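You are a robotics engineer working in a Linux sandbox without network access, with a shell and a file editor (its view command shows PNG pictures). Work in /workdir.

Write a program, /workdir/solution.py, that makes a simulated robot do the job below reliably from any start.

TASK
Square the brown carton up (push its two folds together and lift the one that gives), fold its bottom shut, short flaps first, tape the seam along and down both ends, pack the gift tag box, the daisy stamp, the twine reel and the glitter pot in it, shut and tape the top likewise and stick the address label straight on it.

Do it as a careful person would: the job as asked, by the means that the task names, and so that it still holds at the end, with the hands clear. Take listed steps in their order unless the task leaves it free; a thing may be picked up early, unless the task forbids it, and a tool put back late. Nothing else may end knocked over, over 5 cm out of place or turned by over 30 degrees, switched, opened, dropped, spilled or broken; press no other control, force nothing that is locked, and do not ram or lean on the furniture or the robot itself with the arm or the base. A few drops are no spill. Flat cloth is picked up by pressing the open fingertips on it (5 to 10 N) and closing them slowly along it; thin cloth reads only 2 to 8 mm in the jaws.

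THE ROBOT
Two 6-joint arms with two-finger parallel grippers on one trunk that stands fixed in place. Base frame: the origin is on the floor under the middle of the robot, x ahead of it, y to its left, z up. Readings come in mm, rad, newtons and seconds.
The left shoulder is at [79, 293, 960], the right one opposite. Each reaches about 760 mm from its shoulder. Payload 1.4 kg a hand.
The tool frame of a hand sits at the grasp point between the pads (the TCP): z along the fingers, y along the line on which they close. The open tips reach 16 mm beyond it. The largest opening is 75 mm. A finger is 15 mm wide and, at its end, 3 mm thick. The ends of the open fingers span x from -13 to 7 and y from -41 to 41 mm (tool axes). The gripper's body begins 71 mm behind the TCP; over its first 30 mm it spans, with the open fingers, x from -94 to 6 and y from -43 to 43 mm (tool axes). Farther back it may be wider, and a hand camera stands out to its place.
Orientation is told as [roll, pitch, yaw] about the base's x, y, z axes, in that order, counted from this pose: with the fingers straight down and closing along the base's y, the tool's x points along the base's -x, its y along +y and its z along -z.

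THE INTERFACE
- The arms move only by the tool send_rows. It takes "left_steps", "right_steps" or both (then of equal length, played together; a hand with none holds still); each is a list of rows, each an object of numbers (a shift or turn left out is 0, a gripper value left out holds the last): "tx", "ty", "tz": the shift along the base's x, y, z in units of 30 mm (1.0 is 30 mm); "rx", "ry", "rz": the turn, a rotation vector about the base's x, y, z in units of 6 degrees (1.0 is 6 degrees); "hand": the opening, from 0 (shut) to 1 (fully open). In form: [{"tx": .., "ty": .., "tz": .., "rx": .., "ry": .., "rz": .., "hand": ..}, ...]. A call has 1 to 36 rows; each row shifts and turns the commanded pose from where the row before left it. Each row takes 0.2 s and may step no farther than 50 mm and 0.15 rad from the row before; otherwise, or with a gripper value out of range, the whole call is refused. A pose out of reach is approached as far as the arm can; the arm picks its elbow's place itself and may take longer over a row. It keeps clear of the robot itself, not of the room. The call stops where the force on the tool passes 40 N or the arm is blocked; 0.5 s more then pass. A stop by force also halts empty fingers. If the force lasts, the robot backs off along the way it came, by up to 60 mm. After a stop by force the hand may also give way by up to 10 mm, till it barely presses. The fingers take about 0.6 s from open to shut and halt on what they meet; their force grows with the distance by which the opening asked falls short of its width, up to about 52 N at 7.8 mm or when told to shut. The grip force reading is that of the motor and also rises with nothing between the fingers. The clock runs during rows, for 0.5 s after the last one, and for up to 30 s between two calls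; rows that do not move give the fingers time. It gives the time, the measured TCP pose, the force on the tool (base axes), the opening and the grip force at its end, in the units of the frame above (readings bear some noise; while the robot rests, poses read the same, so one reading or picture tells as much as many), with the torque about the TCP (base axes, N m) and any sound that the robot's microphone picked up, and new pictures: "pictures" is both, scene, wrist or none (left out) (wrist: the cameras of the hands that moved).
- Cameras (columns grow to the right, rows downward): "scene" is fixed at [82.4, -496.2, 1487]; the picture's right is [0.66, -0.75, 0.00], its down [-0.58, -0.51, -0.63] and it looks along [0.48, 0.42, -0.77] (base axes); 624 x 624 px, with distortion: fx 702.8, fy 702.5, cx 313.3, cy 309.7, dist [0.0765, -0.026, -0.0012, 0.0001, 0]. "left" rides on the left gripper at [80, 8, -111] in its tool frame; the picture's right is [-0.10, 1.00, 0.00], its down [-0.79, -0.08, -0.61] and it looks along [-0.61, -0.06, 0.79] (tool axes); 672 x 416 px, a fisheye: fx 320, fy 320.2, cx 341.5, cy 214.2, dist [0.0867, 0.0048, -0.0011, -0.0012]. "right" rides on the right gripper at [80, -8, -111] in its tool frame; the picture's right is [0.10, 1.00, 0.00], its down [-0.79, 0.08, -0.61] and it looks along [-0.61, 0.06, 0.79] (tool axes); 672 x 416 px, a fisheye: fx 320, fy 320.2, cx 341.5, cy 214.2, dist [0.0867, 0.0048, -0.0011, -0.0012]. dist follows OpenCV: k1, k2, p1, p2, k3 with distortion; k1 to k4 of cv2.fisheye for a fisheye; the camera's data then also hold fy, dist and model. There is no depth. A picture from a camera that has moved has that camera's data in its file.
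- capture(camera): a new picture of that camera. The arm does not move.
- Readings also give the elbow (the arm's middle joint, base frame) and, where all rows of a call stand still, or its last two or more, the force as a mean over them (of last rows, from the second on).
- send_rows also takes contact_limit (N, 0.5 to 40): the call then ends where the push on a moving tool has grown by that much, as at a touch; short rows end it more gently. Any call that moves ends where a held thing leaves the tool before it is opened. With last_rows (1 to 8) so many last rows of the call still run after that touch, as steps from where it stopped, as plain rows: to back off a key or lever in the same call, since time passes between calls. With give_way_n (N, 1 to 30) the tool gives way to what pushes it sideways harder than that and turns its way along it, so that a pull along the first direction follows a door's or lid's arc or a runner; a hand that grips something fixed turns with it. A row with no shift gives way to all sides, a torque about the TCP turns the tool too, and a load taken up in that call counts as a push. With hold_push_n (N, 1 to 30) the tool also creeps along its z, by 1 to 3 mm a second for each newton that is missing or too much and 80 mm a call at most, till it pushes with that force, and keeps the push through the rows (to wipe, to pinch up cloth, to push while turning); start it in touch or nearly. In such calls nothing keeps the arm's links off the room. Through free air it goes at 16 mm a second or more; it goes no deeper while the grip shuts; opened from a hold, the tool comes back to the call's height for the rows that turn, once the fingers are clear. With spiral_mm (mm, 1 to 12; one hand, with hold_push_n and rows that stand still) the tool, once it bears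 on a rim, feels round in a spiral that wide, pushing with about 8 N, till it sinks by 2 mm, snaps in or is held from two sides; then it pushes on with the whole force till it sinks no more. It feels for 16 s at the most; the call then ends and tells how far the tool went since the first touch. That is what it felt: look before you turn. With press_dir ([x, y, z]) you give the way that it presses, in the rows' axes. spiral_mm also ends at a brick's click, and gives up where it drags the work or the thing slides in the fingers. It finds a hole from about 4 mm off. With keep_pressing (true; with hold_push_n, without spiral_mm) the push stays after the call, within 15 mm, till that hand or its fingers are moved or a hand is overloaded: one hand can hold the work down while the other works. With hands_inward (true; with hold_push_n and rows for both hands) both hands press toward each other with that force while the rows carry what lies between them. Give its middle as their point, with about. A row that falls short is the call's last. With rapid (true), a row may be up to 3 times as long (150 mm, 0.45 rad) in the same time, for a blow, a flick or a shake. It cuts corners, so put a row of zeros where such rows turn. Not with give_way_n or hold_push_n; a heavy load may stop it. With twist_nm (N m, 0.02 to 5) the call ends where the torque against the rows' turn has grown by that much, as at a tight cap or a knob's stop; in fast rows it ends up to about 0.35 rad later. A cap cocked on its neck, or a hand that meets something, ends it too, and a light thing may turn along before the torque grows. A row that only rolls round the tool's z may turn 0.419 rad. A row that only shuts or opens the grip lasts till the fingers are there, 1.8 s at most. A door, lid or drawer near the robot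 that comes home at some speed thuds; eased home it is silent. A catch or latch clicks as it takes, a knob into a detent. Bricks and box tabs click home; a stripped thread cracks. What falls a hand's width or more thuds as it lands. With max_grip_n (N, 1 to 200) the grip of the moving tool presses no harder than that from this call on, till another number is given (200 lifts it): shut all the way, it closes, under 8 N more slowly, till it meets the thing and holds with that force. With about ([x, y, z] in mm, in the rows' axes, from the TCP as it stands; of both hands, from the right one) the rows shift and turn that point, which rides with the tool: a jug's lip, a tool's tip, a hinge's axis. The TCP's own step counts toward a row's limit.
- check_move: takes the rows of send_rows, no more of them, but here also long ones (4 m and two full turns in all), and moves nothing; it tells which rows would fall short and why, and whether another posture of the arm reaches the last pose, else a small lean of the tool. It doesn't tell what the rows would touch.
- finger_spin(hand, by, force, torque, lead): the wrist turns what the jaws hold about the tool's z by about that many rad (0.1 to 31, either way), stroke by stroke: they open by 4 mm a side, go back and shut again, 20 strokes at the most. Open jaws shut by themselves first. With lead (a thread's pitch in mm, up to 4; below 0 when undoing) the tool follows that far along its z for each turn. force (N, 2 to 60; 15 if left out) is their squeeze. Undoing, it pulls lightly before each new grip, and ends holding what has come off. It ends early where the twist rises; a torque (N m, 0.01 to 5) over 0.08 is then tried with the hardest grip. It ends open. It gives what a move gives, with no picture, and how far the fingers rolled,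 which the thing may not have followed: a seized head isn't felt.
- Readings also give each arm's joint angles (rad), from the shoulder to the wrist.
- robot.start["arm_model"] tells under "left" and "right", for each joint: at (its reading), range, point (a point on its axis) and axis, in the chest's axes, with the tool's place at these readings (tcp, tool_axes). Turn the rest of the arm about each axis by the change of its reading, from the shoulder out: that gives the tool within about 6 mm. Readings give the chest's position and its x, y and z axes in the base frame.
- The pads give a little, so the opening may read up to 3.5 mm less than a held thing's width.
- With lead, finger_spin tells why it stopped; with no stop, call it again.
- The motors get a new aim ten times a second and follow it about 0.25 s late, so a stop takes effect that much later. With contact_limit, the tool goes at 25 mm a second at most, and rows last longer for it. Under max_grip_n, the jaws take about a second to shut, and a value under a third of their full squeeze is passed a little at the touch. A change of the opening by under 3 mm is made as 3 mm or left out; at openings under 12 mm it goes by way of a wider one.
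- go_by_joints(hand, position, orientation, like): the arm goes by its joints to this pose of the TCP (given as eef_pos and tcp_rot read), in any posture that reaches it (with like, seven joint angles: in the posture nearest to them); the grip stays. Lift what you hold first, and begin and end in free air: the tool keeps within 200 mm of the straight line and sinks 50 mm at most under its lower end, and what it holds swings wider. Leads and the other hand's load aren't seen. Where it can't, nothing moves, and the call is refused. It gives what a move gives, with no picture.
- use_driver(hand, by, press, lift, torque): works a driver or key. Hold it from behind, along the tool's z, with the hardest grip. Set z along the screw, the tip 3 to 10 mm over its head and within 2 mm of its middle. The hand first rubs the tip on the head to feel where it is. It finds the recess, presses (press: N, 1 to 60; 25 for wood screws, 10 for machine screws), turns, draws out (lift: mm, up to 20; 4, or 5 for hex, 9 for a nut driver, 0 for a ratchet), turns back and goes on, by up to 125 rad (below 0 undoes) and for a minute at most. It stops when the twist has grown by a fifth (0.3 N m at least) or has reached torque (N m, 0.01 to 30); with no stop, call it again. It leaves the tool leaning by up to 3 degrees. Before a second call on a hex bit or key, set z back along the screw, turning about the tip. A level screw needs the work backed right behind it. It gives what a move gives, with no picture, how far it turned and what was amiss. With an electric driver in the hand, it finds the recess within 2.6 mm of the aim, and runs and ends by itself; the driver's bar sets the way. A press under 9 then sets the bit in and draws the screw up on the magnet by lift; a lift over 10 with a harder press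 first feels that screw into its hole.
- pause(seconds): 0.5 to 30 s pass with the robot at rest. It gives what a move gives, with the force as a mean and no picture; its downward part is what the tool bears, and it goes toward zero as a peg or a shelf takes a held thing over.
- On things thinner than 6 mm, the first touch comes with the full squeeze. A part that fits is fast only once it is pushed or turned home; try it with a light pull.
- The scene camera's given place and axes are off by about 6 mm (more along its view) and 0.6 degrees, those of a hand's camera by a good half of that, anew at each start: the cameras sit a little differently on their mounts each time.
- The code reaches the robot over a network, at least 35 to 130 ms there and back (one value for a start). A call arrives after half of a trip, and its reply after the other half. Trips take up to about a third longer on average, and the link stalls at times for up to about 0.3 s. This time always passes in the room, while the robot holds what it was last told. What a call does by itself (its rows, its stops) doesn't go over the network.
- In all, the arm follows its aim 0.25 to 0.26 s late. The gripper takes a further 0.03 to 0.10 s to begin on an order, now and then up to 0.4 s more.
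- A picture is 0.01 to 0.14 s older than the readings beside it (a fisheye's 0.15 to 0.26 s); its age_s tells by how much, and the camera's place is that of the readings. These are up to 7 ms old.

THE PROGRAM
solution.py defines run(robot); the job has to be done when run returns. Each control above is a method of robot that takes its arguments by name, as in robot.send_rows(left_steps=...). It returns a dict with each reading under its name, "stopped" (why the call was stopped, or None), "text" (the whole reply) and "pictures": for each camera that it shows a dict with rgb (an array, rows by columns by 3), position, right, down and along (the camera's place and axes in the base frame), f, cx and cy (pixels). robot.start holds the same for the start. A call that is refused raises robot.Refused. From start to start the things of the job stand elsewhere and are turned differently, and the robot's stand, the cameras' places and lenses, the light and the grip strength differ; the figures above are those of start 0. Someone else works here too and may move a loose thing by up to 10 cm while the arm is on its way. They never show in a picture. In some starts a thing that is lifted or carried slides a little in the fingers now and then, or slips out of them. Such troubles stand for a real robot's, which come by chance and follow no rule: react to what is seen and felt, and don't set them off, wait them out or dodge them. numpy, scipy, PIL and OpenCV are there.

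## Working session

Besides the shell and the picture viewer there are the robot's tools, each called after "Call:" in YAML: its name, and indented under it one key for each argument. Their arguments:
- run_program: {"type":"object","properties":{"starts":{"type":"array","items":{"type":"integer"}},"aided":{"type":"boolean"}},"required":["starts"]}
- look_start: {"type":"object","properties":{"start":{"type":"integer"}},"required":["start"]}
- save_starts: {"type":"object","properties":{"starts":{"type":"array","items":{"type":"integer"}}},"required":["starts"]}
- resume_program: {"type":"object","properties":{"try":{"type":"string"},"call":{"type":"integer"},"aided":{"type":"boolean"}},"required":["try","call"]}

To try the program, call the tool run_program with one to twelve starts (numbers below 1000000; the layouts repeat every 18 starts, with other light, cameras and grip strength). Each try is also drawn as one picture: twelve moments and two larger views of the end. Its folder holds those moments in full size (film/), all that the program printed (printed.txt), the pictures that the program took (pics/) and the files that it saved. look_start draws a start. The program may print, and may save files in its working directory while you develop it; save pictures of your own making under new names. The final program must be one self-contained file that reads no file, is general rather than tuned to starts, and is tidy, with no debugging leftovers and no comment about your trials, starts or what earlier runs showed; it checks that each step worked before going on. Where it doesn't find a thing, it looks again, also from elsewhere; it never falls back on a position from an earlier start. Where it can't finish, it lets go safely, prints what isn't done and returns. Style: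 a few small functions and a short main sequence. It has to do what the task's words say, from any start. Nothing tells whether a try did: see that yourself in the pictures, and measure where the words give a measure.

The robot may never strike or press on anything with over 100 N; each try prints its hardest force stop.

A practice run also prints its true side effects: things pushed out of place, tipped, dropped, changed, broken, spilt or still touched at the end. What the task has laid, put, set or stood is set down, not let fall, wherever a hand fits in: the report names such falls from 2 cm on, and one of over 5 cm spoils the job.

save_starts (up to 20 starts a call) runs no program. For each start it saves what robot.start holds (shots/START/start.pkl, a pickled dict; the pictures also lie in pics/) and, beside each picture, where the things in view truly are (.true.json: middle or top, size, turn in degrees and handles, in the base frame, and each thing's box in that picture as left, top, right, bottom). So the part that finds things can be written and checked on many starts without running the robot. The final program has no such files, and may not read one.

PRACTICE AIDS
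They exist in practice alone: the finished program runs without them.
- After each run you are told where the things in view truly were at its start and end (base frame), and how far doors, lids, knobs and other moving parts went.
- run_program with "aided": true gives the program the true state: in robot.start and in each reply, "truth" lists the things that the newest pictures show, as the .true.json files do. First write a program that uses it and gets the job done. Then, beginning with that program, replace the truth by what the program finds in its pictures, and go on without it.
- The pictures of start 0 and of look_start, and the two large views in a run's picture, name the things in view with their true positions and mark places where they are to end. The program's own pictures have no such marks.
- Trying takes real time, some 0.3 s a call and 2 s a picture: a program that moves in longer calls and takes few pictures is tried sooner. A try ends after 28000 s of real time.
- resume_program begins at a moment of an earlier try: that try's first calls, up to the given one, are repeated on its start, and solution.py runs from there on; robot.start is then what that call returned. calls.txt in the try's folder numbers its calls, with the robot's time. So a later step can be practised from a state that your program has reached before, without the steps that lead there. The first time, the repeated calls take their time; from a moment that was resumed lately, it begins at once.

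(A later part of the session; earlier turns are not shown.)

```bash
cd /workdir; cat src/g_gun.py src/h_pack.py src/i_label.py; cat dev/harness.py
```

```text
# ---------------------------------------------------------------- the tape gun

ROLLER, ROLL = vec(142, -48, 0), vec(37, 12, 0)
GUN = vec(*[[x, -16, 0, 19] for x in range(-140, -20, 25)], *[[37 + 28 * np.cos(a), 12 + 28 * np.sin(a), 0, 32] for a in np.arange(7) * 0.9],
          [100, 0, 0, 27], [120, -30, 14, 14], [120, -30, -14, 14], [142, -48, 14, 13], [142, -48, -14, 13])


def gun_grip(at, lean, side):
    """The hand's pose on the handle, in the gun's frame: leaning toward the roll, the camera on the roll's side or not."""
    return pose((at, -16, -6), facing(turn(Y, -lean) @ -Z, side * X))


WORK_GRIP = gun_grip(-42, 0, 1)


def gun_on_seam(y, z, degrees):
    """The gun's pose in the carton's frame, with its roller at y, z and its nose pointing at an angle from the seam."""
    nose = turn(X, degrees) @ Y
    R = np.column_stack([nose, np.cross(nose, X), -X])
    return pose(vec(0, y, z) - R @ ROLLER, R)


def hold_gun(arm, grip):
    """Tells the arm that it holds the gun by this grip."""
    arm.load, arm.grip, arm.taken_at = "gun", grip, arm.goal
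    arm.held = np.column_stack([apply(inv(grip), GUN[:, :3]), GUN[:, 3]])
    arm.weight, arm.weight_at, arm.point = 4.0, apply(inv(grip), (25, 0, 0)), apply(inv(grip), ROLLER)


def gun_room(rig, guns):
    """How far the gun in these poses stays from other things, and its weight from the table's edge."""
    bodies = (guns[..., None, :, :] @ pose(GUN[:, :3]))[..., :3, 3]
    gaps = distances(bodies, rig.fixtures(*rig.carton.blocks(), but=("table", "gun"))) - GUN[:, 3]
    return np.minimum(gaps.min(-1), apply(inv(rig.mat), bodies)[..., 5:, 0].min(-1) - TABLE_EDGE - 5)


def gun_berths(rig):
    """Places for the lying gun from which the hand can take it for work, and what each costs."""
    grid = itertools.product(range(-230, 101, 15), range(-420, -139, 20), range(-135, 136, 15))
    places = rig.mat @ np.array([flat_pose(*numbers, 29) for numbers in grid]) @ pose(-WORK_GRIP[:3, 3] * (1, 1, 0))
    places = places[gun_room(rig, places) > 12]
    marks = rate(rig.right, pose(vec(0, 60)[:, None] * Z) @ (places @ WORK_GRIP)[:, None], rig.fixtures(but=["gun"]), 0.7)
    inward = (inv(rig.mat) @ places[:, None] @ pose(GUN[:, :3]))[..., 1, 3].max(1) + MAT[1] + 30
    costs = np.array([gap(rig.places["gun"], place) @ (0.04, 0.04) for place in places]) + np.maximum(inward, 0) / 10 - np.minimum(marks, 4)
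    order = np.argsort(costs + 999 * (marks < 1))[:min(120, (marks >= 1).sum())]
    rig.expect(len(order), "there is no place from which the tape gun can be taken")
    return places[order], costs[order]


def take_gun(rig, way_to):
    """Takes the gun by its handle, on a way that depends on its place. Returns that way."""
    arm = rig.right
    way = reach_for(rig, arm, "gun", way_to, 0.7)
    rig.move({arm: way[1]}, speed=15, within=1.5)
    rig.grip({arm: 0}, rows=6)
    note("gun width", arm.width)
    rig.expect(19 < arm.width < 26, "the fingers missed the tape gun's handle")
    hold_gun(arm, inv(rig.places.pop("gun")) @ way[1])
    return way


def swing_gun(rig, places, costs):
    """Takes the lying gun with the camera behind it, and slides it to the best of these places."""
    arm = rig.right
    grips = np.array([gun_grip(at, lean, -1) for at in (-70, -95, -120) for lean in range(0, 61, 15)])

    def way_to(start):
        guns = np.array([slide(start, place, (0, 0, 0, 0.33, 0.67, 1, 1, 1)) for place in places])
        paths = pose(vec(60, 0, 8, 8, 8, 8, 0, 50)[:, None] * Z) @ guns[:, None] @ grips[:, None]
        tight = 5 * np.maximum(8 - gun_room(rig, guns[:, 3:6]).min(1), 0)
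        return rig.choose(arm, paths.reshape(-1, 8, 4, 4), rig.carton.blocks(), 0.7, ((costs + tight)[:, None] - grips[:, 0, 3] / 10).ravel(), ["gun"])

    way = take_gun(rig, way_to)
    rig.go({arm: way[2:-1]}, speed=10)
    rig.move({arm: way[-2]}, speed=6, within=8)
    set_free(rig, arm, 0.7)


def lift_gun(rig):
    take_gun(rig, lambda place: rig.choose(rig.right, pose(vec([60, 0])[..., None] * Z) @ place @ WORK_GRIP, [], 0.7, but=["gun"]))
    rig.move({rig.right: pose(30 * Z) @ rig.right.goal}, speed=10)


def back_wall(rig):
    """Sets the left hand's open fingertips against the left end."""
    arm, carton = rig.left, rig.carton
    leans, yaws, sides = vec(*itertools.product(range(35, 96, 5), (0, -8, 8), (1, -1))).T
    axes = carton.T[:3, :3] @ turn(X, -leans) @ turn(Y, yaws) @ turn(Z, 90 - 90 * sides) @ facing(-Z, Y)
    paths = touch(apply(carton.T, [(0, HALF[1] + out, TOP - 22) for out in (25, 1)]), carton.T[:3, 1], axes[:, None])[0]
    plan = rig.choose(arm, paths, carton.blocks() + arm_blocks(rig.right), 1, np.abs(leans - 80) / 4 + np.abs(yaws) / 2)
    rig.grip({arm: 1})
    approach(rig, {arm: plan}, 3)
    rig.move({arm: plan[1]}, speed=10, within=2)


def hold_seam(rig):
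    """Closes both long flaps with the left hand's fingers, drawing them together toward the seam."""
    arm, carton = rig.left, rig.carton
    lean, y = vec(*itertools.product(range(10, 61, 5), (50, 75))).T
    axes = carton.T[:3, :3] @ turn(X, -lean) @ facing(-Z, Y)
    paths = touch(apply(carton.T, y[:, None, None] * Y + (TOP + vec(72, 35, 15, 0))[:, None] * Z), Z, axes[:, None])[0]
    shut = carton.moved()
    shut.folds.update({(kind, side, 1): 90 for kind, side in PANELS})
    plan = rig.choose(arm, paths, shut.blocks() + arm_blocks(rig.right), 1, weakness(arm, paths[:, -1], 14) + y / 25)
    rig.travel(arm, plan[0], within=2)
    for T, press, opening in zip([*plan[1:], plan[-1]], (2, 5, 7, 11), (1, 0.7, 0.4, 0.3)):
        arm.opening = opening
        rig.work({arm: [(T, -press * Z)]}, most=3)
    carton.folds = shut.folds


def steady(rig, stops, press):
    """Presses the left hand's fingertips on the taped top, clear of the gun's further way."""
    guns = rig.carton.T @ np.array([gun_on_seam(*stop[:3]) for stop in stops[::2]])
    things = [part for T in guns for part in blocks_of("gun", T) + arm_blocks(rig.right, T @ WORK_GRIP, 0.3)]
    press_top(rig, rig.left, vec(*[(x, y, x / 9) for x in (0, 20, 40, 60) for y in (-60, -30, 0, 30, 60)]), press, things)


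def roll(rig, stops, backing=0.0, press=0.0, speed=6):
    """Takes the roller through stops (y, z, the nose's angle, push along y, push along z). The left hand may back the carton and press on it."""
    (left, right), carton = rig.arms, rig.carton
    pushes = vec(*[(0, *stop[3:]) for stop in stops]) @ carton.T[:3, :3].T
    paths = {right: list(zip(rig.choose(right, carton.T @ np.array([[gun_on_seam(*stop[:3]) for stop in stops]]) @ WORK_GRIP, [], 0.3), pushes))}
    if backing:
        paths[left] = [(left.goal, -backing * push * (1, 1, 0) - press * Z) for push in pushes]
    rig.work(paths, speed, within=4, most=3, helper=left)
    gunlog(rig)


def tape(rig):
    """Runs the gun up the right end, along the seam and down the left end, and cuts the tape there."""
    (left, right), carton = rig.arms, rig.carton
    end, top, low = HALF[1] + 12, TOP + 11, TOP - 48
    rig.travel(right, carton.T @ gun_on_seam(-end - 45, low, 268) @ WORK_GRIP, speed=25)
    back_wall(rig)
    rig.move({right: carton.T @ gun_on_seam(-end - 10, low, 268) @ WORK_GRIP}, speed=10, within=2)
    roll(rig, [(-end, low, 268, 0, 0), (-end, low, 268, 7, 0), (-end, TOP - 16, 264, 7, 0), (-end, TOP - 14, 264, 0, 0)], 1)
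    snap(rig, "wall")
    rig.move({left: pose(25 * carton.T[:3, 1]) @ left.goal}, speed=15)
    glance(rig)
    hold_seam(rig)
    roll(rig, [(-end - 2, TOP + 5, 260, 0, 0), (-end + 8, top + 3, 258, 0, 0), (-98, top, 256, 0, -3), (-95, top, 256, 0, -11)])
    snap(rig, "corner")
    lift_off(rig, left)
    roll(rig, [(y, top, 243 - y / 8, 0.5, -11) for y in (-55, -10, 35, 80)], speed=10)
    snap(rig, "along")
    glance(rig)
    stops = [(80, top, 233, 0, -11), (96, top, 230, 0.5, -9), (104, top, 229, 0.5, -2), (end + 3, top - 3, 228, 0.5, 0), (end + 4, TOP - 14, 226, 0, -0.5),
             (end, TOP - 16, 225, -6, 0), (end, low, 224, -6, -0.5), (end, low, 240, -5, 0), (end, low, 255, -3, 0), (end + 30, low + 10, 255, 0, 0)]
    steady(rig, stops, 25)
    roll(rig, stops[1:5])
    roll(rig, stops[5:7], 0.5, 25)
    snap(rig, "down")
    rig.sounds = ""
    roll(rig, stops[7:9], 0.5, 25)
    note("sounds", rig.sounds)
    roll(rig, stops[9:], 0.5, 25)
    snap(rig, "cut")
    lift_off(rig, left)


# ---------------------------------------------------------------- the goods

# Name: width, height, whether it is round, and its place on the carton's floor.
GOODS = {"gift tag box": (45, 28, False, (41, 26)), "daisy stamp": (36, 25, False, (-17, 34)),
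         "twine reel": (44, 34, True, (-16, -35)), "glitter pot": (40, 34, True, (40, -37))}
PAD, FLOOR = vec(-3, 0, 7), -45.5


def item_grip(name, lean):
    """The hand's pose on a thing, in the thing's frame, leaning so that the camera rises."""
    R = turn(Y, lean) @ DOWN
    return pose((GOODS[name][1] - 8) * Z - R @ PAD, R)


def wide_open(name):
    return (GOODS[name][0] + 24) / 75


def plan_stowing(rig, arm, name):
    """How to lean the hand on a thing, and its way down into the carton, which is hardly longer than the hand."""
    carton, (width, _, _, (x, y)) = rig.carton, GOODS[name]
    options = vec(*itertools.product(range(5, 31, 5), (90, -90), (-10, -5, 0, 5, 10), range(-12, 21, 4), (3, 7)))
    lean, side, yaw, tilt, drop = options.T[..., None]
    shares, heights = vec(0, 0.4, 1, 1, 1), vec(160, 110, 70, 35, 0) + drop + width / 2 * np.abs(np.sin(np.radians(tilt)))
    places = pose(vec(0, y, FLOOR) + x * shares[:, None] * X + heights[..., None] * Z, turn(Y, -tilt * shares - 8 * (1 - shares)) @ turn(Z, side + yaw))
    paths = carton.T @ places @ item_grip(name, lean)
    inside = [part for other, T in rig.packed.items() for part in blocks_of(other, carton.T @ T)]
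    marks = rate(arm, paths, rig.fixtures(*carton.blocks(), *inside), (width + 4) / 75, touching=False)
    k = np.argmax(np.where(marks > 0, marks - drop[:, 0] / 12, marks - 9))
    note("stow", name, options[k])
    return lean[k, 0], rig.adopt(arm, 0, marks[k] + 1, paths[k])


def grips_on(name, place, lean):
    """All ways down to a grip on a thing that stands in this place."""
    grips = place @ pose(R=turn(Z, np.arange(0, 360, 15 if GOODS[name][2] else 180))) @ item_grip(name, np.reshape(lean, (-1, 1)))
    return pose(vec(50, 0)[:, None] * Z) @ grips.reshape(-1, 1, 4, 4)


def plan_pick(rig, arm, name, place, lean):
    return best(arm, grips_on(name, place, lean), rig.fixtures(*rig.carton.blocks(), but=[name]), wide_open(name))


def pick(rig, arm, name, lean):
    way = reach_for(rig, arm, name, lambda place: rig.adopt(arm, *plan_pick(rig, arm, name, place, lean)), wide_open(name))
    rig.move({arm: way[1]}, speed=12, within=1.5)
    rig.grip({arm: 0}, rows=7, max_grip_n=20)
    note("width", name, arm.width)
    rig.expect(abs(arm.width + 1 - GOODS[name][0]) < 4, f"the fingers missed the {name}")
    arm.load, arm.grip, arm.taken_at, arm.held = name, inv(rig.places.pop(name)) @ way[1], way[1], vec([*PAD[:2], 14, 30])
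    rig.move({arm: way[0]}, speed=12)


def carry(rig, arm, way):
    """Takes the thing in a hand to the start of a way, and down it."""
    rig.travel(arm, way[0], speed=30, within=2)
    for T in way[1:]:
        rig.move({arm: T}, speed=10, within=2)
    rig.expect(abs(arm.width + 1 - GOODS[arm.load][0]) < 4, f"the {arm.load} has slipped")


def pass_on(rig, arm, name, lean):
    """The other hand sets a thing down on the mat where this one can take it with this lean."""
    giver, leans = rig.other(arm), vec(-30, -15, 0, 15)
    room = rig.fixtures(*rig.carton.blocks(), but=[name])
    spots = np.array([rig.mat @ flat_pose(x, y, yaw, 0) for x in range(-165, 61, 25) for y in range(-10, 191, 25) for yaw in range(0, 360, 30)])
    spots = spots[distances(spots[:, :3, 3] + 15 * Z, rig.fixtures(*rig.carton.blocks(), but=[name, "table"])) > 55]
    takes = rate(arm, np.array([grips_on(name, spot, lean)[0] for spot in spots]), room, wide_open(name))
    takes = takes.reshape(-1, 2, 6).max(1).repeat(2, 0).ravel()
    lays = pose(vec(50, 2)[:, None] * Z) @ (spots @ item_grip(name, leans[:, None]))[:, :, None]
    firsts = vec(*[plan_pick(rig, giver, name, rig.places[name], each)[1] for each in leans])
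    marks = np.minimum(np.minimum(rate(giver, lays.reshape(-1, 2, 4, 4), room, wide_open(name)).reshape(len(leans), -1), takes), firsts[:, None])
    i, j = np.unravel_index(marks.argmax(), marks.shape)
    way = rig.adopt(giver, 0, marks[i, j], lays[i, j])
    rig.rest(arm)
    pick(rig, giver, name, leans[i])
    carry(rig, giver, way)
    set_free(rig, giver, wide_open(name))


def pack(rig, arm, name):
    lean, way = plan_stowing(rig, arm, name)
    if plan_pick(rig, arm, name, rig.places[name], lean)[1] < 0.5:
        pass_on(rig, arm, name, lean)
    rig.rest(rig.other(arm))
    pick(rig, arm, name, lean)
    carry(rig, arm, way)
    snap(rig, "down")
    arm.unload()
    rig.grip({arm: (GOODS[name][0] + 7) / 75}, max_grip_n=200)
    rig.packed[name] = pose((*GOODS[name][3], FLOOR), turn(Z, 90))
    rig.go({arm: way[-2::-1]}, speed=12)


# ---------------------------------------------------------------- the label

LABEL, PINCHED = vec(57, 38), 13
LABEL_PLACE = pose((31, 0, TOP), turn(Z, -90))


def label_ways(frames, tips, dips):
    """Paths of the fingertips through points of a label's frames, jaws above and below it, and what each costs."""
    options = vec(*itertools.product(dips, (0, -15, 15), (1, -1)))
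    axes = np.array([turn(Y, dip) @ turn(Z, yaw) @ facing(X, side * Y) for dip, yaw, side in options])
    return frames @ tip_at(tips, axes[:, None]), options[:, 0] / 6 + np.abs(options[:, 1]) / 8


def plan_label(rig):
    """The left hand's way to peel the label off its feeder, and its way to lay it on the far half of the top, far end first."""
    arm, end = rig.left, (PINCHED - LABEL[0]) * X
    things = rig.fixtures(*rig.carton.blocks(), but=["label"])
    arc = LABEL[0] * X + turn(Y, vec(50, 50, 35, 20, 10, 3, 3)) @ (end - (LABEL[0] - 2) * X) + vec([0, 0, 20], *[[0, 0, 0]] * 5, [-45, 0, 12])
    takes = label_ways(rig.places["feeder"], end + vec([-35, 0, 0], [0, 0, 0], [-5, 0, 35], [-15, 0, 90]), range(10, 56, 5))
    lays = label_ways(rig.carton.T @ LABEL_PLACE, arc, range(25, 66, 5))
    pairs = [[best(arm, paths[k::6], things, opening, costs[k::6]) for (paths, costs), opening in ((takes, 0.35), (lays, 0.1))] for k in range(6)]
    return [rig.adopt(arm, *plan) for plan in max(pairs, key=lambda pair: pair[0][0] + pair[1][0])]


def lay_label(rig):
    left = rig.left
    rig.grip({left: 0.35})
    for _ in range(3):
        place = rig.places["label"] = rig.places["feeder"]
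        take, lay = plan_label(rig)
        rig.travel(left, take[0], within=1.5)
        if not find(rig, "feeder") or within(place, rig.places["feeder"], 5, 4):
            break
    snap(rig, "label", left)
    rig.move({left: take[1]}, speed=8, within=1.5)
    rig.grip({left: 0}, rows=6)
    note("label width", left.width)
    del rig.places["label"]
    rig.go({left: take[2:]}, speed=6)
    left.held = vec([0, 0, 50, 40], [0, 0, 90, 45])
    rig.travel(left, lay[0], speed=25, within=2)
    left.unload()
    snap(rig, "over")
    rig.go({left: lay[1:-1]}, speed=6)
    press_top(rig, rig.right, vec([LABEL_PLACE[0, 3], -10, 0]), 8, arm_blocks(left))
    rig.grip({left: 0.12})
    rig.move({left: lay[-1]}, speed=5)
    for arm in rig.arms:
        lift_off(rig, arm)


def smooth_down(rig, place):
    """Presses the fingertips on the label all over, place by place."""
    spots = vec(*[(x * (1 if y else -1), y, 0) for y in (-26, 0, 26) for x in np.linspace(48, -48, 7)])
    axes = ORIENTATIONS[touch(Z, Z, ORIENTATIONS)[1] > 0.3]
    paths = touch(apply(place, spots), Z, axes[:, None])[0]
    arm, plan = rig.either({arm: best(arm, paths, rig.around(arm), 0, 8 * axes[:, 2, 2]) for arm in rig.arms})
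    rig.grip({arm: 0})
    rig.travel(arm, pose(12 * Z) @ plan[0], within=2)
    rig.go({arm: [goal for T in plan for goal in (pose(9 * Z) @ T, pose(9 * Z) @ T, T, *[(T, -9 * Z)] * 3, T, pose(9 * Z) @ T)]}, speed=20)
    lift_off(rig, arm)


# ---- development harness
import pickle, json, os, time, traceback, sys, types, base64
np.set_printoptions(precision=1, suppress=True, linewidth=200)
MOD = sys.modules['job'] = types.ModuleType('job')
for _n, _c in list(globals().items()):
    if isinstance(_c, type) and _c.__module__ == __name__:
        _c.__module__ = 'job'; setattr(MOD, _n, _c)
class Counted:
    def __init__(self, robot, n=0):
        self._r, self.n, self.start, self.Refused, self.last, self.t = robot, n, robot.start, robot.Refused, robot.start, 0
    def __getattr__(self, name):
        f = getattr(self._r, name)
        def g(**kw):
            self.n += 1
            r = f(**kw)
            self.last = r; self.t = r.get('t', self.t)
            with open('trace.txt', 'a') as o:
                o.write(f"{self.n} t={self.t} {name} {[(k, len(v) if 'steps' in k else v) for k, v in kw.items()]} {where()} stopped={r.get('stopped')} " + ' '.join(f"{s[0].upper()} {r.get(s+'_eef_pos')} F{r.get(s+'_wrist_force')} w{r.get(s+'_gripper_width')}" for s in ('left', 'right') if s+'_steps' in kw) + ' ' + ' | '.join(l for l in r['text'].split('\n') if not any(l.startswith(w) for w in ('t:', 'left_', 'right_', 'chest', 'left joints allow', 'right joints allow', 'taken'))) + '\n')
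            if 'truth' in r:
                with open('truth.pkl', 'ab') as o: pickle.dump((self.n, self.t, r['truth']), o)
            return r
        return g
def where():
    f, names = sys._getframe(2), []
    while f and f.f_code.co_name not in ('persist', 'run'):
        if f.f_code.co_name not in ('play', 'follow', 'go', 'g', 'note', '<lambda>', '<dictcomp>', '<listcomp>', 'adopt', 'choose', 'either'): names.append(f.f_code.co_name)
        f = f.f_back
    return '/'.join(names[::-1])
ROBOT, DEPTH, T0 = [None], [0], time.time()
def note(*a):
    if DEPTH[0] and a[0] != 'rehearsed': return
    if a and isinstance(a[0], str) and a[0] in ('plan', 'STOPPED'): a = (*a, where())
    with open('log.txt', 'a') as o:
        print(f'[{ROBOT[0].n}]', *a, file=o)
_rehearsed = rehearsed
def rehearsed(*a, **k):
    DEPTH[0] += 1
    try: return _rehearsed(*a, **k)
    finally: DEPTH[0] -= 1
def real(f):
    def g(rig, *a, **k):
        if rig.robot is not None:
            try: return f(rig, *a, **k)
            except Exception: note('HOOK FAILED', traceback.format_exc())
    return g
def checkpoint(rig, name):
    r, rig.robot = rig.robot, None
    reply, rig.reply = rig.reply, None
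    pickle.dump((r.n, rig), open(f'ck_{name}.pkl', 'wb'))
    rig.robot, rig.reply = r, reply
    note('CHECKPOINT', name, 't', r.t, 'real %.0f cpu %.0f' % (time.time() - T0, time.process_time()))
def begin(robot):
    if not CK:
        ROBOT[0] = Counted(robot)
        return Rig(ROBOT[0])
    n, rig = pickle.loads(base64.b64decode(CK))
    rig.robot = ROBOT[0] = Counted(robot, n)
    fresh = Rig(ROBOT[0])
    for k, v in vars(fresh).items(): vars(rig).setdefault(k, v)
    for a in rig.arms:
        for k, v in vars(fresh.left).items(): vars(a).setdefault(k, v)
    rig.take(rig.robot.pause(seconds=0.5))
    return rig
def things(rig):
    return {t['name'].replace('brown carton ', ''): t for t in rig.robot.last.get('truth', [])}
def angles_of(T):
    return ' '.join(f"{''.join(w[0] for w in n.split()[:2])}{t['now']:.0f}" for n, t in sorted(T.items(), key=lambda i: i[0].split()[1:]) if 'now' in t and abs(t['now']) > 2 and n not in ('right wall', 'back wall'))
def keep(rig, view, name, **more):
    d = dict(vars(view)); d['rgb'] = cv2.imencode('.png', view.rgb[..., ::-1])[1]; d['clear'] = cv2.imencode('.png', np.uint8(view.clear * 255))[1]
    pickle.dump(dict(view=d, truth=things(rig), carton=rig.carton, places=rig.places, arms={a.side: (a.now(), a.q, a.width) for a in rig.arms}, **more), open(f'v_{rig.robot.n:04d}_{name}.pkl', 'wb'))
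@real
def snap(rig, name, arm=None):
    if SNAPS or name == 'trouble':
        keep(rig, rig.look(arm), name)
    brief(rig, name)
@real
def brief(rig, *more):
    T = things(rig); c = T.get('brown carton')
    note('   ', *([vec(*c['centre']), c['yaw'], c['tilt']] if c else []), angles_of(T), *more)
@real
def gunlog(rig):
    R = rig.right; G = inv(rig.carton.T) @ R.now() @ inv(R.grip)
    brief(rig, 'roller', apply(G, ROLLER), 'th %.0f' % (np.degrees(np.arctan2(G[2, 0], G[1, 0])) % 360), 'F', R.force, rig.sounds[-60:].replace('heard:', ''))
TRUE = {'gun': 'blue tape gun', 'feeder': 'address label', 'label': 'address label', 'tray': 'picking tray'}
@real
def noted(rig, name, view, place, score):
    t = things(rig).get(TRUE.get(name, name))
    keep(rig, view, 'find_' + name.split()[-1], thing=name, place=place, score=score)
    note('find', name, 'hand' if view.fisheye else 'scene', 'score %.2f' % score, 'moved', gap(rig.places[name], place), *(['err', place[:2, 3] - t['centre'][:2], '%.1f' % wrap(heading(place) - t['yaw'], 90)] if t else []))
@real
def located(rig, view, seen):
    T = things(rig); c = T.get('brown carton')
    keep(rig, view, 'carton', seen=seen)
    errs = []
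    if c:
        errs = ['err', min([seen.wall('long', s)[:3, 3] - c['centre'] for s in (1, -1)], key=np.linalg.norm), '%.1f' % wrap(np.degrees(np.arctan2(seen.T[1, 1], seen.T[0, 1])) - c['yaw'], 180), 'tilt', c['tilt']]
    note('located', seen.T[:3, 3], 'shear %.1f' % seen.shear, 'moved', gap(rig.carton.T, seen.T), *errs, 'flaps', vec(*[seen.folds[k, s, 1] for k, s in PANELS]), angles_of(T))
@real
def troubled(rig, trouble):
    note('TROUBLE', trouble, '/'.join(f.name for f in traceback.extract_tb(trouble.__traceback__)))
    snap(rig, 'trouble')
    rig.troubles = vars(rig).get('troubles', 0) + 1
    if rig.troubles > MOST_TROUBLES: raise SystemExit
def drive(robot):
    rig = begin(robot)
    try:
        for k, (words, step) in enumerate(STEPS):
            if vars(rig).get('stage', 0) <= k <= STOP:
                rig.stage = k
                checkpoint(rig, str(k)); note('=====', words)
                if not persist(rig, step):
                    note('GAVE UP', words); print('GAVE UP', k, words); return
                rig.stage = k + 1
        checkpoint(rig, str(rig.stage)); note('ALL DONE'); print('done up to', rig.stage)
    except SystemExit: print('exit at', rig.stage)
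    except Exception:
        note('CRASH', traceback.format_exc()); print('CRASH', rig.stage, traceback.format_exc()[-300:])
run, STOP, SNAPS, MOST_TROUBLES = drive, 99, True, 4
```

```bash
cd /workdir; cat dev/common.py dev/ed.py dev/ck.py dev/d1.py; cat dev/dry.py | head -80; ls runs | tail -20; ls runs/*/v_*carton.pkl | wc -l; ls runs/*/v_*trouble.pkl
```

```text
import sys,glob,pickle,json,os
sys.path.insert(0,'/workdir')
def load(*parts):
    import types
    m=sys.modules['job']=types.ModuleType('job');g=m.__dict__
    for f in sorted(glob.glob('/workdir/src/*.py')):
        if not parts or os.path.basename(f)[0] in parts:
            exec(compile(open(f).read(),f,'exec'),g)
    return g
import numpy as np,cv2
def start(s): return pickle.load(open(f'/workdir/shots/{s}/start.pkl','rb'))
def truth(s):
    seen={}
    for c in ['scene','left','right']:
        for t in json.load(open(f'/workdir/shots/{s}/pics/000_{c}.true.json'))['things']: seen[t['name']]=t
    return seen
def pic(path):
    d=json.load(open(path[:-4]+'.json')); d['rgb']=cv2.imread(path)[...,::-1].copy(); return d
def save(name,im,f=1):
    if im.ndim==2: im=np.dstack([im]*3)
    if f!=1: im=cv2.resize(im,None,fx=f,fy=f,interpolation=cv2.INTER_CUBIC if f>1 else cv2.INTER_AREA)
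    cv2.imwrite('/workdir/v/'+name+'.png',np.clip(im,0,255).astype(np.uint8)[...,::-1])
def grid(ims,cols):
    h=max(i.shape[0] for i in ims);w=max(i.shape[1] for i in ims)
    ims=[np.pad(i if i.ndim==3 else np.dstack([i]*3),((0,h-i.shape[0]),(0,w-i.shape[1]),(0,0))) for i in ims]
    while len(ims)%cols: ims.append(ims[0]*0)
    return np.vstack([np.hstack(ims[i:i+cols]) for i in range(0,len(ims),cols)])
np.set_printoptions(precision=2,suppress=True,linewidth=160)
def lastrun(): return sorted(glob.glob('/workdir/runs/*'),key=os.path.getmtime)[-1]
def snapview(View,run,k):
    d=lastrun() if run=='last' else '/workdir/runs/'+run
    s=pickle.load(open(sorted(glob.glob(d+'/s_*.pkl'))[k],'rb')); v=View.__new__(View); v.__dict__.update(s['view']); v.info=s; return v
def rundir(r):
    r,s=(str(r).split(':')+['*'])[:2]
    return sorted(glob.glob('/workdir/runs/%s_start%s'%('*' if r=='last' else '%03d'%int(r),s)),key=os.path.getmtime)[-1]
def loadview(g,f):
    s=pickle.load(open(f,'rb'));v=g['View'].__new__(g['View']);vars(v).update(s['view']);v.info=s
    v.rgb=cv2.imdecode(v.rgb,1)[...,::-1].copy();v.clear=np.float32(cv2.imdecode(v.clear,0)/255);return v
def sub(f,a,b,n=1):
    f='/workdir/src/'+f if '/' not in f else f
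    s=open(f).read(); assert s.count(a)==n,(f,a,s.count(a)); open(f,'w').write(s.replace(a,b))
def fn(f,name,new):
    "replace a top-level function or a method"
    import re
    f='/workdir/src/'+f; s=open(f).read()
    m=re.search(r'^( *)def %s\(.*?(?=\n+^\1(?:def |class |@)|\n+^[^\s]|\n*\Z)'%name,s,re.S|re.M); assert m,name
    open(f,'w').write(s[:m.start()]+new.strip('\n')+s[m.end():])
from dry import *
def from_ck(run,k):
    n,real=pickle.load(open(rundir(run)+f'/ck_{k}.pkl','rb'))
    rig=Dry.__new__(Dry);vars(rig).update(vars(real));rig.robot=None;rig.top=True;rig.worst=99
    return rig
if __name__=='__main__':
    rig=from_ck(sys.argv[1],sys.argv[2]);VERB[0]=len(sys.argv)>4
    print('carton',fmt(rig.carton.T),'gun',fmt(rig.places['gun']),'leaflet',fmt(inv(rig.mat)@rig.places['leaflet']))
    try:
        for words,f in STEPS[int(sys.argv[2]):int(sys.argv[3])+1]: LOG.append('|'+f.__name__);f(rig)
    except Trouble as e: print(e)
    print(' '.join(LOG))
from dry import *
def job(rig,s):
    first,last=int(os.environ.get('FROM',2)),int(os.environ.get('TO',99))
    if first>2: vars(rig).update(pickle.load(open(f'/tmp/dry_{s}_{first}.pkl','rb')))
    for k,(words,fn) in enumerate(STEPS):
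        if first<=k<=last:
            pickle.dump(vars(rig),open(f'/tmp/dry_{s}_{k}.pkl','wb'))
            LOG.append(f'|{k}{fn.__name__}');t=time.time()
            if VERB[0]: print('  ',words)
            fn(rig)
            LOG.append(fmt(inv(rig.mat)@rig.places['gun'] if 'gun' in fn.__name__ else rig.carton.T)*(k in(4,6,7,9,10,11,12))+('t%.0f'%(time.time()-t))*(time.time()-t>20))
    pickle.dump(vars(rig),open(f'/tmp/dry_{s}_{last+1}.pkl','wb'))
main(job)
"""Kinematic rehearsal of the job's steps in all layouts."""
from common import *
import time,traceback
g=load();globals().update({k:v for k,v in g.items() if k[:2]!='__'})
LAY=pickle.load(open('/workdir/dev/layouts.pkl','rb'))
def true_layout(s):
    d=dict(LAY[s]);t=truth(s)
    mat=d['mat']
    off=vec(-10,-2,0)
    def P(n,z,dy=90):
        return flat_pose(*(vec(*t[n]['centre'])+off)[:2],heading(mat)+wrap(t[n]['yaw']+dy-heading(mat),180),z)
    if 'address label' in t: d['label']=P('address label',815)
    else: d['label']=mat@pose((80,310,75))
    if 'picking tray' in t: d['tray']=P('picking tray',740)
    else: d['tray']=mat@pose((-100,320,0))
    return d
LOG=[];VERB=[False]
class Dry(Rehearsal):
    def adopt(s,arm,merit,mark,path):
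        if s.top: LOG.append('%s%.0f'%(arm.side[0],mark)+'!'*int(mark<0))
        if VERB[0]: print('     ','' if s.top else '   (trial)',sys._getframe(1).f_code.co_name,sys._getframe(2).f_code.co_name,arm.side,'%.1f %.1f'%(merit,mark))
        return path if s.top else Rehearsal.adopt(s,arm,merit,mark,path)
    def expect(s,fact,words):
        if not fact and 'no place' in words: raise Trouble(words)
    def travel(s,arm,goal,things=(),**k):
        try: Rehearsal.travel(s,arm,goal,things)
        except Trouble:
            if VERB[0]: print('      NOWAY',arm.side,sys._getframe(1).f_code.co_name,sys._getframe(2).f_code.co_name)
            if not s.top: raise
            LOG.append('NOWAY'+arm.side[0]+'!');arm.goal=goal
def trial(rig,least):
    t=Dry(rig,least);t.top=False;return t
def note(*a):
    if a[0]=='rehearsed': LOG.append('<%s:%s>'%(a[2][0] if a[2] else '',a[3]))
    if a[0]=='strength' and sys._getframe(1).f_locals['rig'].top: LOG.append('S%d/%d'%a[1:])
g['note']=note;g['Rehearsal']=trial
for n in ('snap','brief','gunlog','located','noted'): g[n]=lambda *a,**k:None
def setup(s):
    d=true_layout(s)
    rig=Dry.__new__(Dry);rig.robot=None;rig.top=True;rig.worst=99;rig.least=-2.5
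    rig.left,rig.right=rig.arms=Arm('left'),Arm('right');rig.mat=mat=d['mat'];rig.packed={};rig.sounds=''
    for a in rig.arms: a.goal=a.aim=a.reading=pose((270,-a.sign*300,1010),turn(Y,-15)@DOWN);a.q=a.wanted=a.joints(a.goal)[0];a.width=40;a.force=np.zeros(3)
    rig.places={"table":mat,"room":mat,"trunk":np.eye(4),"leaflet":d['leaflet']@pose(-10*X,turn(Y,42)),"gun":d['gun'],"feeder":d['label'],"label":d['label'],"tray":d['tray']}
    rig.places.update({n:d['tray']@pose((x,y,4),turn(Z,90)) for n,(x,y) in zip(GOODS,((42,38),(-42,-42),(-42,42),(42,-47)))})
    rig.gun_home=d['gun'];rig.carton=lying(flat_pose(*d['flat'][:2,3],heading(d['flat'])),-88)
    rig.rest(*rig.arms)
    return rig
Arm.accept=lambda s:None
def fmt(T): return '(%.0f,%.0f,%.0f)'%(T[0,3],T[1,3],heading(T))
def main(job):
    ss=[int(x) for x in sys.argv[1].split(',')] if len(sys.argv)>1 and sys.argv[1]!='all' else range(18)
    VERB[0]=len(sys.argv)>2 and sys.argv[2]=='v'
    def one(s):
        LOG.clear();rig=setup(s);t=time.time()
        try: job(rig,s)
        except Trouble as e: LOG.append('TROUBLE '+str(e))
        print(s,' '.join(LOG),'cpu%.0f'%(time.time()-t),flush=True)
    ss=list(ss)
    if len(ss)>1 and os.fork()==0:
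        for s in ss[1::2]: one(s)
        os._exit(0)
    for s in (ss[::2] if len(ss)>1 else ss): one(s)
    if len(ss)>1: os.wait()
086_start16
087_start16
088_start16
089_start0
089_start16
089_start3
089_start7
090_start16
091_start16
092_start16
093_start0
093_start16
093_start17
093_start3
094_start0
094_start10
094_start11
094_start16
094_start2
094_start8
151
runs/089_start0/v_0099_trouble.pkl
runs/089_start0/v_0108_trouble.pkl
runs/089_start0/v_0117_trouble.pkl
runs/089_start16/v_0081_trouble.pkl
runs/089_start16/v_0176_trouble.pkl
runs/089_start16/v_0185_trouble.pkl
runs/089_start16/v_0194_trouble.pkl
runs/089_start3/v_0087_trouble.pkl
runs/089_start3/v_0183_trouble.pkl
runs/089_start3/v_0192_trouble.pkl
runs/089_start3/v_0201_trouble.pkl
runs/089_start7/v_0184_trouble.pkl
runs/089_start7/v_0193_trouble.pkl
runs/089_start7/v_0202_trouble.pkl
runs/093_start0/v_0173_trouble.pkl
runs/093_start0/v_0182_trouble.pkl
runs/093_start0/v_0191_trouble.pkl
runs/093_start17/v_0210_trouble.pkl
runs/093_start3/v_0101_trouble.pkl
runs/094_start0/v_0232_trouble.pkl
runs/094_start0/v_0240_trouble.pkl
runs/094_start0/v_0248_trouble.pkl
runs/094_start10/v_0078_trouble.pkl
runs/094_start10/v_0087_trouble.pkl
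runs/094_start10/v_0096_trouble.pkl
runs/094_start11/v_0545_trouble.pkl
runs/094_start11/v_0554_trouble.pkl
runs/094_start11/v_0563_trouble.pkl
runs/094_start16/v_0178_trouble.pkl
runs/094_start16/v_0358_trouble.pkl
runs/094_start16/v_0367_trouble.pkl
runs/094_start16/v_0376_trouble.pkl
runs/094_start2/v_0089_trouble.pkl
runs/094_start2/v_0126_trouble.pkl
runs/094_start2/v_0163_trouble.pkl
runs/094_start8/v_0070_trouble.pkl
runs/094_start8/v_0093_trouble.pkl
runs/094_start8/v_0116_trouble.pkl
```

```bash
cd /workdir; cat src/d_mat.py | head -60; cat src/e_cal.py; cat dev/sheet.py
```

```text
# ---------------------------------------------------------------- the cutting mat as a measuring target

MAT = vec(200, 230)
GRID = 20.0
MAT_COLOUR = vec(83, 130, 108)


def hsv(rgb):
    """Hue in degrees, saturation and value from 0 to 1."""
    return cv2.split(cv2.cvtColor(cv2.GaussianBlur(rgb, (3, 3), 0).astype(np.float32) / 255, cv2.COLOR_RGB2HSV))


def green(view):
    h, s, v = hsv(view.rgb)
    return ((h > 115) & (h < 178) & (s > 0.17) & (v > 0.08)).astype(np.float32)


def balance(views):
    """The gains for red, green and blue that give the mat its usual colour in a camera's pictures."""
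    return MAT_COLOUR / np.median(np.concatenate([view.rgb[green(view) > 0] for view in views] + [[MAT_COLOUR]]), axis=0)


def grid_marks(view, mat, reach):
    """Where the mat's lines show: points on them, their normals, and the pixels at which they were found."""
    nx, ny = np.round(MAT / GRID - 1, 1)
    xs, ys = GRID * np.arange(-nx, nx + 0.1), GRID * np.arange(-ny, ny + 0.1)
    points = [(x, y + GRID / 2, 0) for x in xs for y in ys[:-1]]
    normals = [X] * len(points)
    points += [(x + GRID / 2, y, 0) for x in xs[:-1] for y in ys]
    normals += [Y] * (len(points) - len(normals))
    points, normals = np.array(points), np.array(normals)
    across = np.arange(-reach - 3, reach + 3.01, 0.5)
    along = np.cross(Z, normals)[:, None, None] * np.linspace(-6, 6, 9)[:, None]
    patch = apply(mat, points[:, None, None] + normals[:, None, None] * across[:, None, None] + along)
    clear = view.sample(green(view), patch).mean((1, 2)) > 0.97
    light = np.log(view.sample(view.rgb.astype(np.float32).sum(2), patch).mean(2) + 1)
    light = cv2.GaussianBlur(light, (0, 0), 1.2, sigmaY=0.01)
    ridge = light[:, 6:-6] - (light[:, :-12] + light[:, 12:]) / 2
    top = np.clip(ridge.argmax(1), 1, ridge.shape[1] - 2)
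    a, b, c = (ridge[np.arange(len(top)), top + k] for k in (-1, 0, 1))
    offset = across[6:-6][top] + 0.25 * (a - c) / np.minimum(a - 2 * b + c, -1e-6)
    found, beside = (view.project(apply(mat, points + normals * (offset[:, None] + k))) for k in (0, GRID))
    good = clear & (b > 0.02) & (b >= a) & (b >= c) & (np.linalg.norm(found - beside, axis=1) > 7)
    return apply(mat, points[good]), normals[good] @ mat[:3, :3].T, found[good]


def line_errors(view, T, points, normals, pixels):
    """Pixel distances of found marks from the lines on which they belong."""
    at = view.project(points, T)
    tangent = unit(view.project(points + np.cross(Z, normals), T) - at + 1e-9)
    return (pixels - at)[:, 0] * tangent[:, 1] - (pixels - at)[:, 1] * tangent[:, 0]


def lock_on_grid(view, mat, reaches=(7, 4, 3)):
    """Moves the view's camera till the grid fits. Returns the marks that fit."""
    for reach in reaches:
        marks = grid_marks(view, mat, reach)
        if len(marks[0]) < 25:


def survey_poses(rig, arm, mount):
    """Hand poses of varied posture from which the camera sees the bare part of the mat."""
    poses = []
    for tilt, swing, roll, height in ((5, 0, 0, 270), (10, 25, 55, 250), (25, -10, 85, 300), (0, -25, 30, 230),
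                                      (30, 0, -10, 330), (5, -25, -55, 250), (20, 15, -85, 290), (0, 25, -30, 230)):
        options = []
        for more in range(0, 50, 5):
            for spot in ((60, 0), (60, 100), (60, -100), (0, 0), (0, 130), (0, -130), (-80, 130), (-80, -130)):
                target = apply(rig.mat, (*spot, 0))
                R = turn(Z, arm.bearing(target)) @ turn(Y, -tilt - more) @ turn(X, swing) @ turn(Z, roll) @ DOWN
                look = R @ mount[:3, :3] @ unit(vec(0, -0.3, 1))
                T = pose(target + look * height / max(-look[2], 0.5) * -1 - R @ mount[:3, 3], R)
                if arm.margin(T) > 0.12 and T[2, 3] > TABLE + 110 and apply(inv(rig.mat), T[:3, 3])[0] < 60 and T[0, 3] > 220:
                    options.append((more + np.hypot(spot[0] - 60, spot[1]) / 8, T))
        if options:
            poses.append(min(options, key=lambda option: option[0])[1])
    return poses


def fit_arm(arm, shots, mat, chart):
    """Fits the arm's errors to its pictures of the mat. Returns how many of them agree with the fit."""
    shots = [(view, reading) for view, reading in shots if lock_hand_view(view, mat, chart)]

    def misses(x):
        offs = [inv(view.T) @ arm.camera(view, reading, x * SPREAD) for view, reading in shots]
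        return np.reshape([np.r_[T[:3, 3] / 0.6, rotvec(T[:3, :3]) / 0.002] for T in offs], (-1, 6))

    x = np.zeros(len(SPREAD))
    for loss in ("soft_l1", "linear"):
        x = least_squares(lambda x: np.r_[misses(x).ravel(), x], x, loss=loss, max_nfev=25).x
        note(np.linalg.norm(misses(x), axis=1))
        shots = [shot for shot, miss in zip(shots, misses(x)) if np.linalg.norm(miss) < 7]
    arm.errors = x * SPREAD
    return len(shots)


def calibrate(rig):
    """Measures the scene camera and both arms against the mat."""
    rig.park(*rig.arms)
    rig.gains = 1
    scene = rig.look()
    rig.gains = balance([scene])
    scene.tint(rig.gains)
    rig.mat = find_mat(scene)
    rig.expect(rig.mat is not None, "the cutting mat was not found")
    rig.scene_camera = scene.T
    chart = mat_map(scene, rig.mat)
    for arm in rig.arms:
        arm.gains = 1
        mount = inv(arm.reading) @ rig.look(arm).told
        shots = []
        for T in survey_poses(rig, arm, mount):
            rig.move({arm: T}, speed=45)
            shots.append((rig.look(arm), arm.reading))
        arm.gains = balance([view for view, _ in shots])
        for view, _ in shots:
            view.tint(arm.gains)
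        agree = fit_arm(arm, shots, rig.mat, chart)
        note(arm.side, len(shots), agree, np.degrees(arm.errors[:6]), arm.errors[6:9], arm.errors[12:15])
        rig.expect(agree >= 4, f"the {arm.side} arm could not be measured against the mat")
        rig.park(arm)
from common import *
# sheet.py RUN pattern [crop] [size] [cols]
d=rundir(sys.argv[1]);pats=sys.argv[2].split(',')
fs=[]
for f in sorted(glob.glob(d+'/v_*.pkl')):
    n=int(os.path.basename(f)[2:6])
    for p in pats:
        if (('-' in p and int(p.split('-')[0])<=n<=int(p.split('-')[1])) if '-' in p else (n==int(p) if p.isdigit() else p in os.path.basename(f))): fs.append(f);break
crop=[int(x) for x in sys.argv[3].split(',')] if len(sys.argv)>3 else [60,60,560,560]
size=int(sys.argv[4]) if len(sys.argv)>4 else 380
cols=int(sys.argv[5]) if len(sys.argv)>5 else 4
g=load();ims=[]
for f in fs[:24]:
    v=loadview(g,f);im=v.rgb.copy()
    if os.environ.get('DRAW') and (v.info.get('seen') or v.info['carton']):
        c=v.info.get('seen') or v.info['carton'];b=c.blocks();o,p,_,_=g['outline'](v,b)
        for px in v.project(g['on_blocks'](b,o,p)): cv2.circle(im,tuple(map(int,px)),1,(0,255,255),-1)
    if im.shape[0]==624: im=im[crop[1]:crop[3],crop[0]:crop[2]]
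    im=cv2.resize(im,(size,int(size*im.shape[0]/im.shape[1])),interpolation=cv2.INTER_AREA if size<im.shape[1] else cv2.INTER_CUBIC)
    cv2.putText(im,os.path.basename(f)[2:-4],(3,14),0,.5,(255,255,0),1);ims.append(im)
save('a',grid(ims,min(cols,len(ims))));print(d,len(fs))
```

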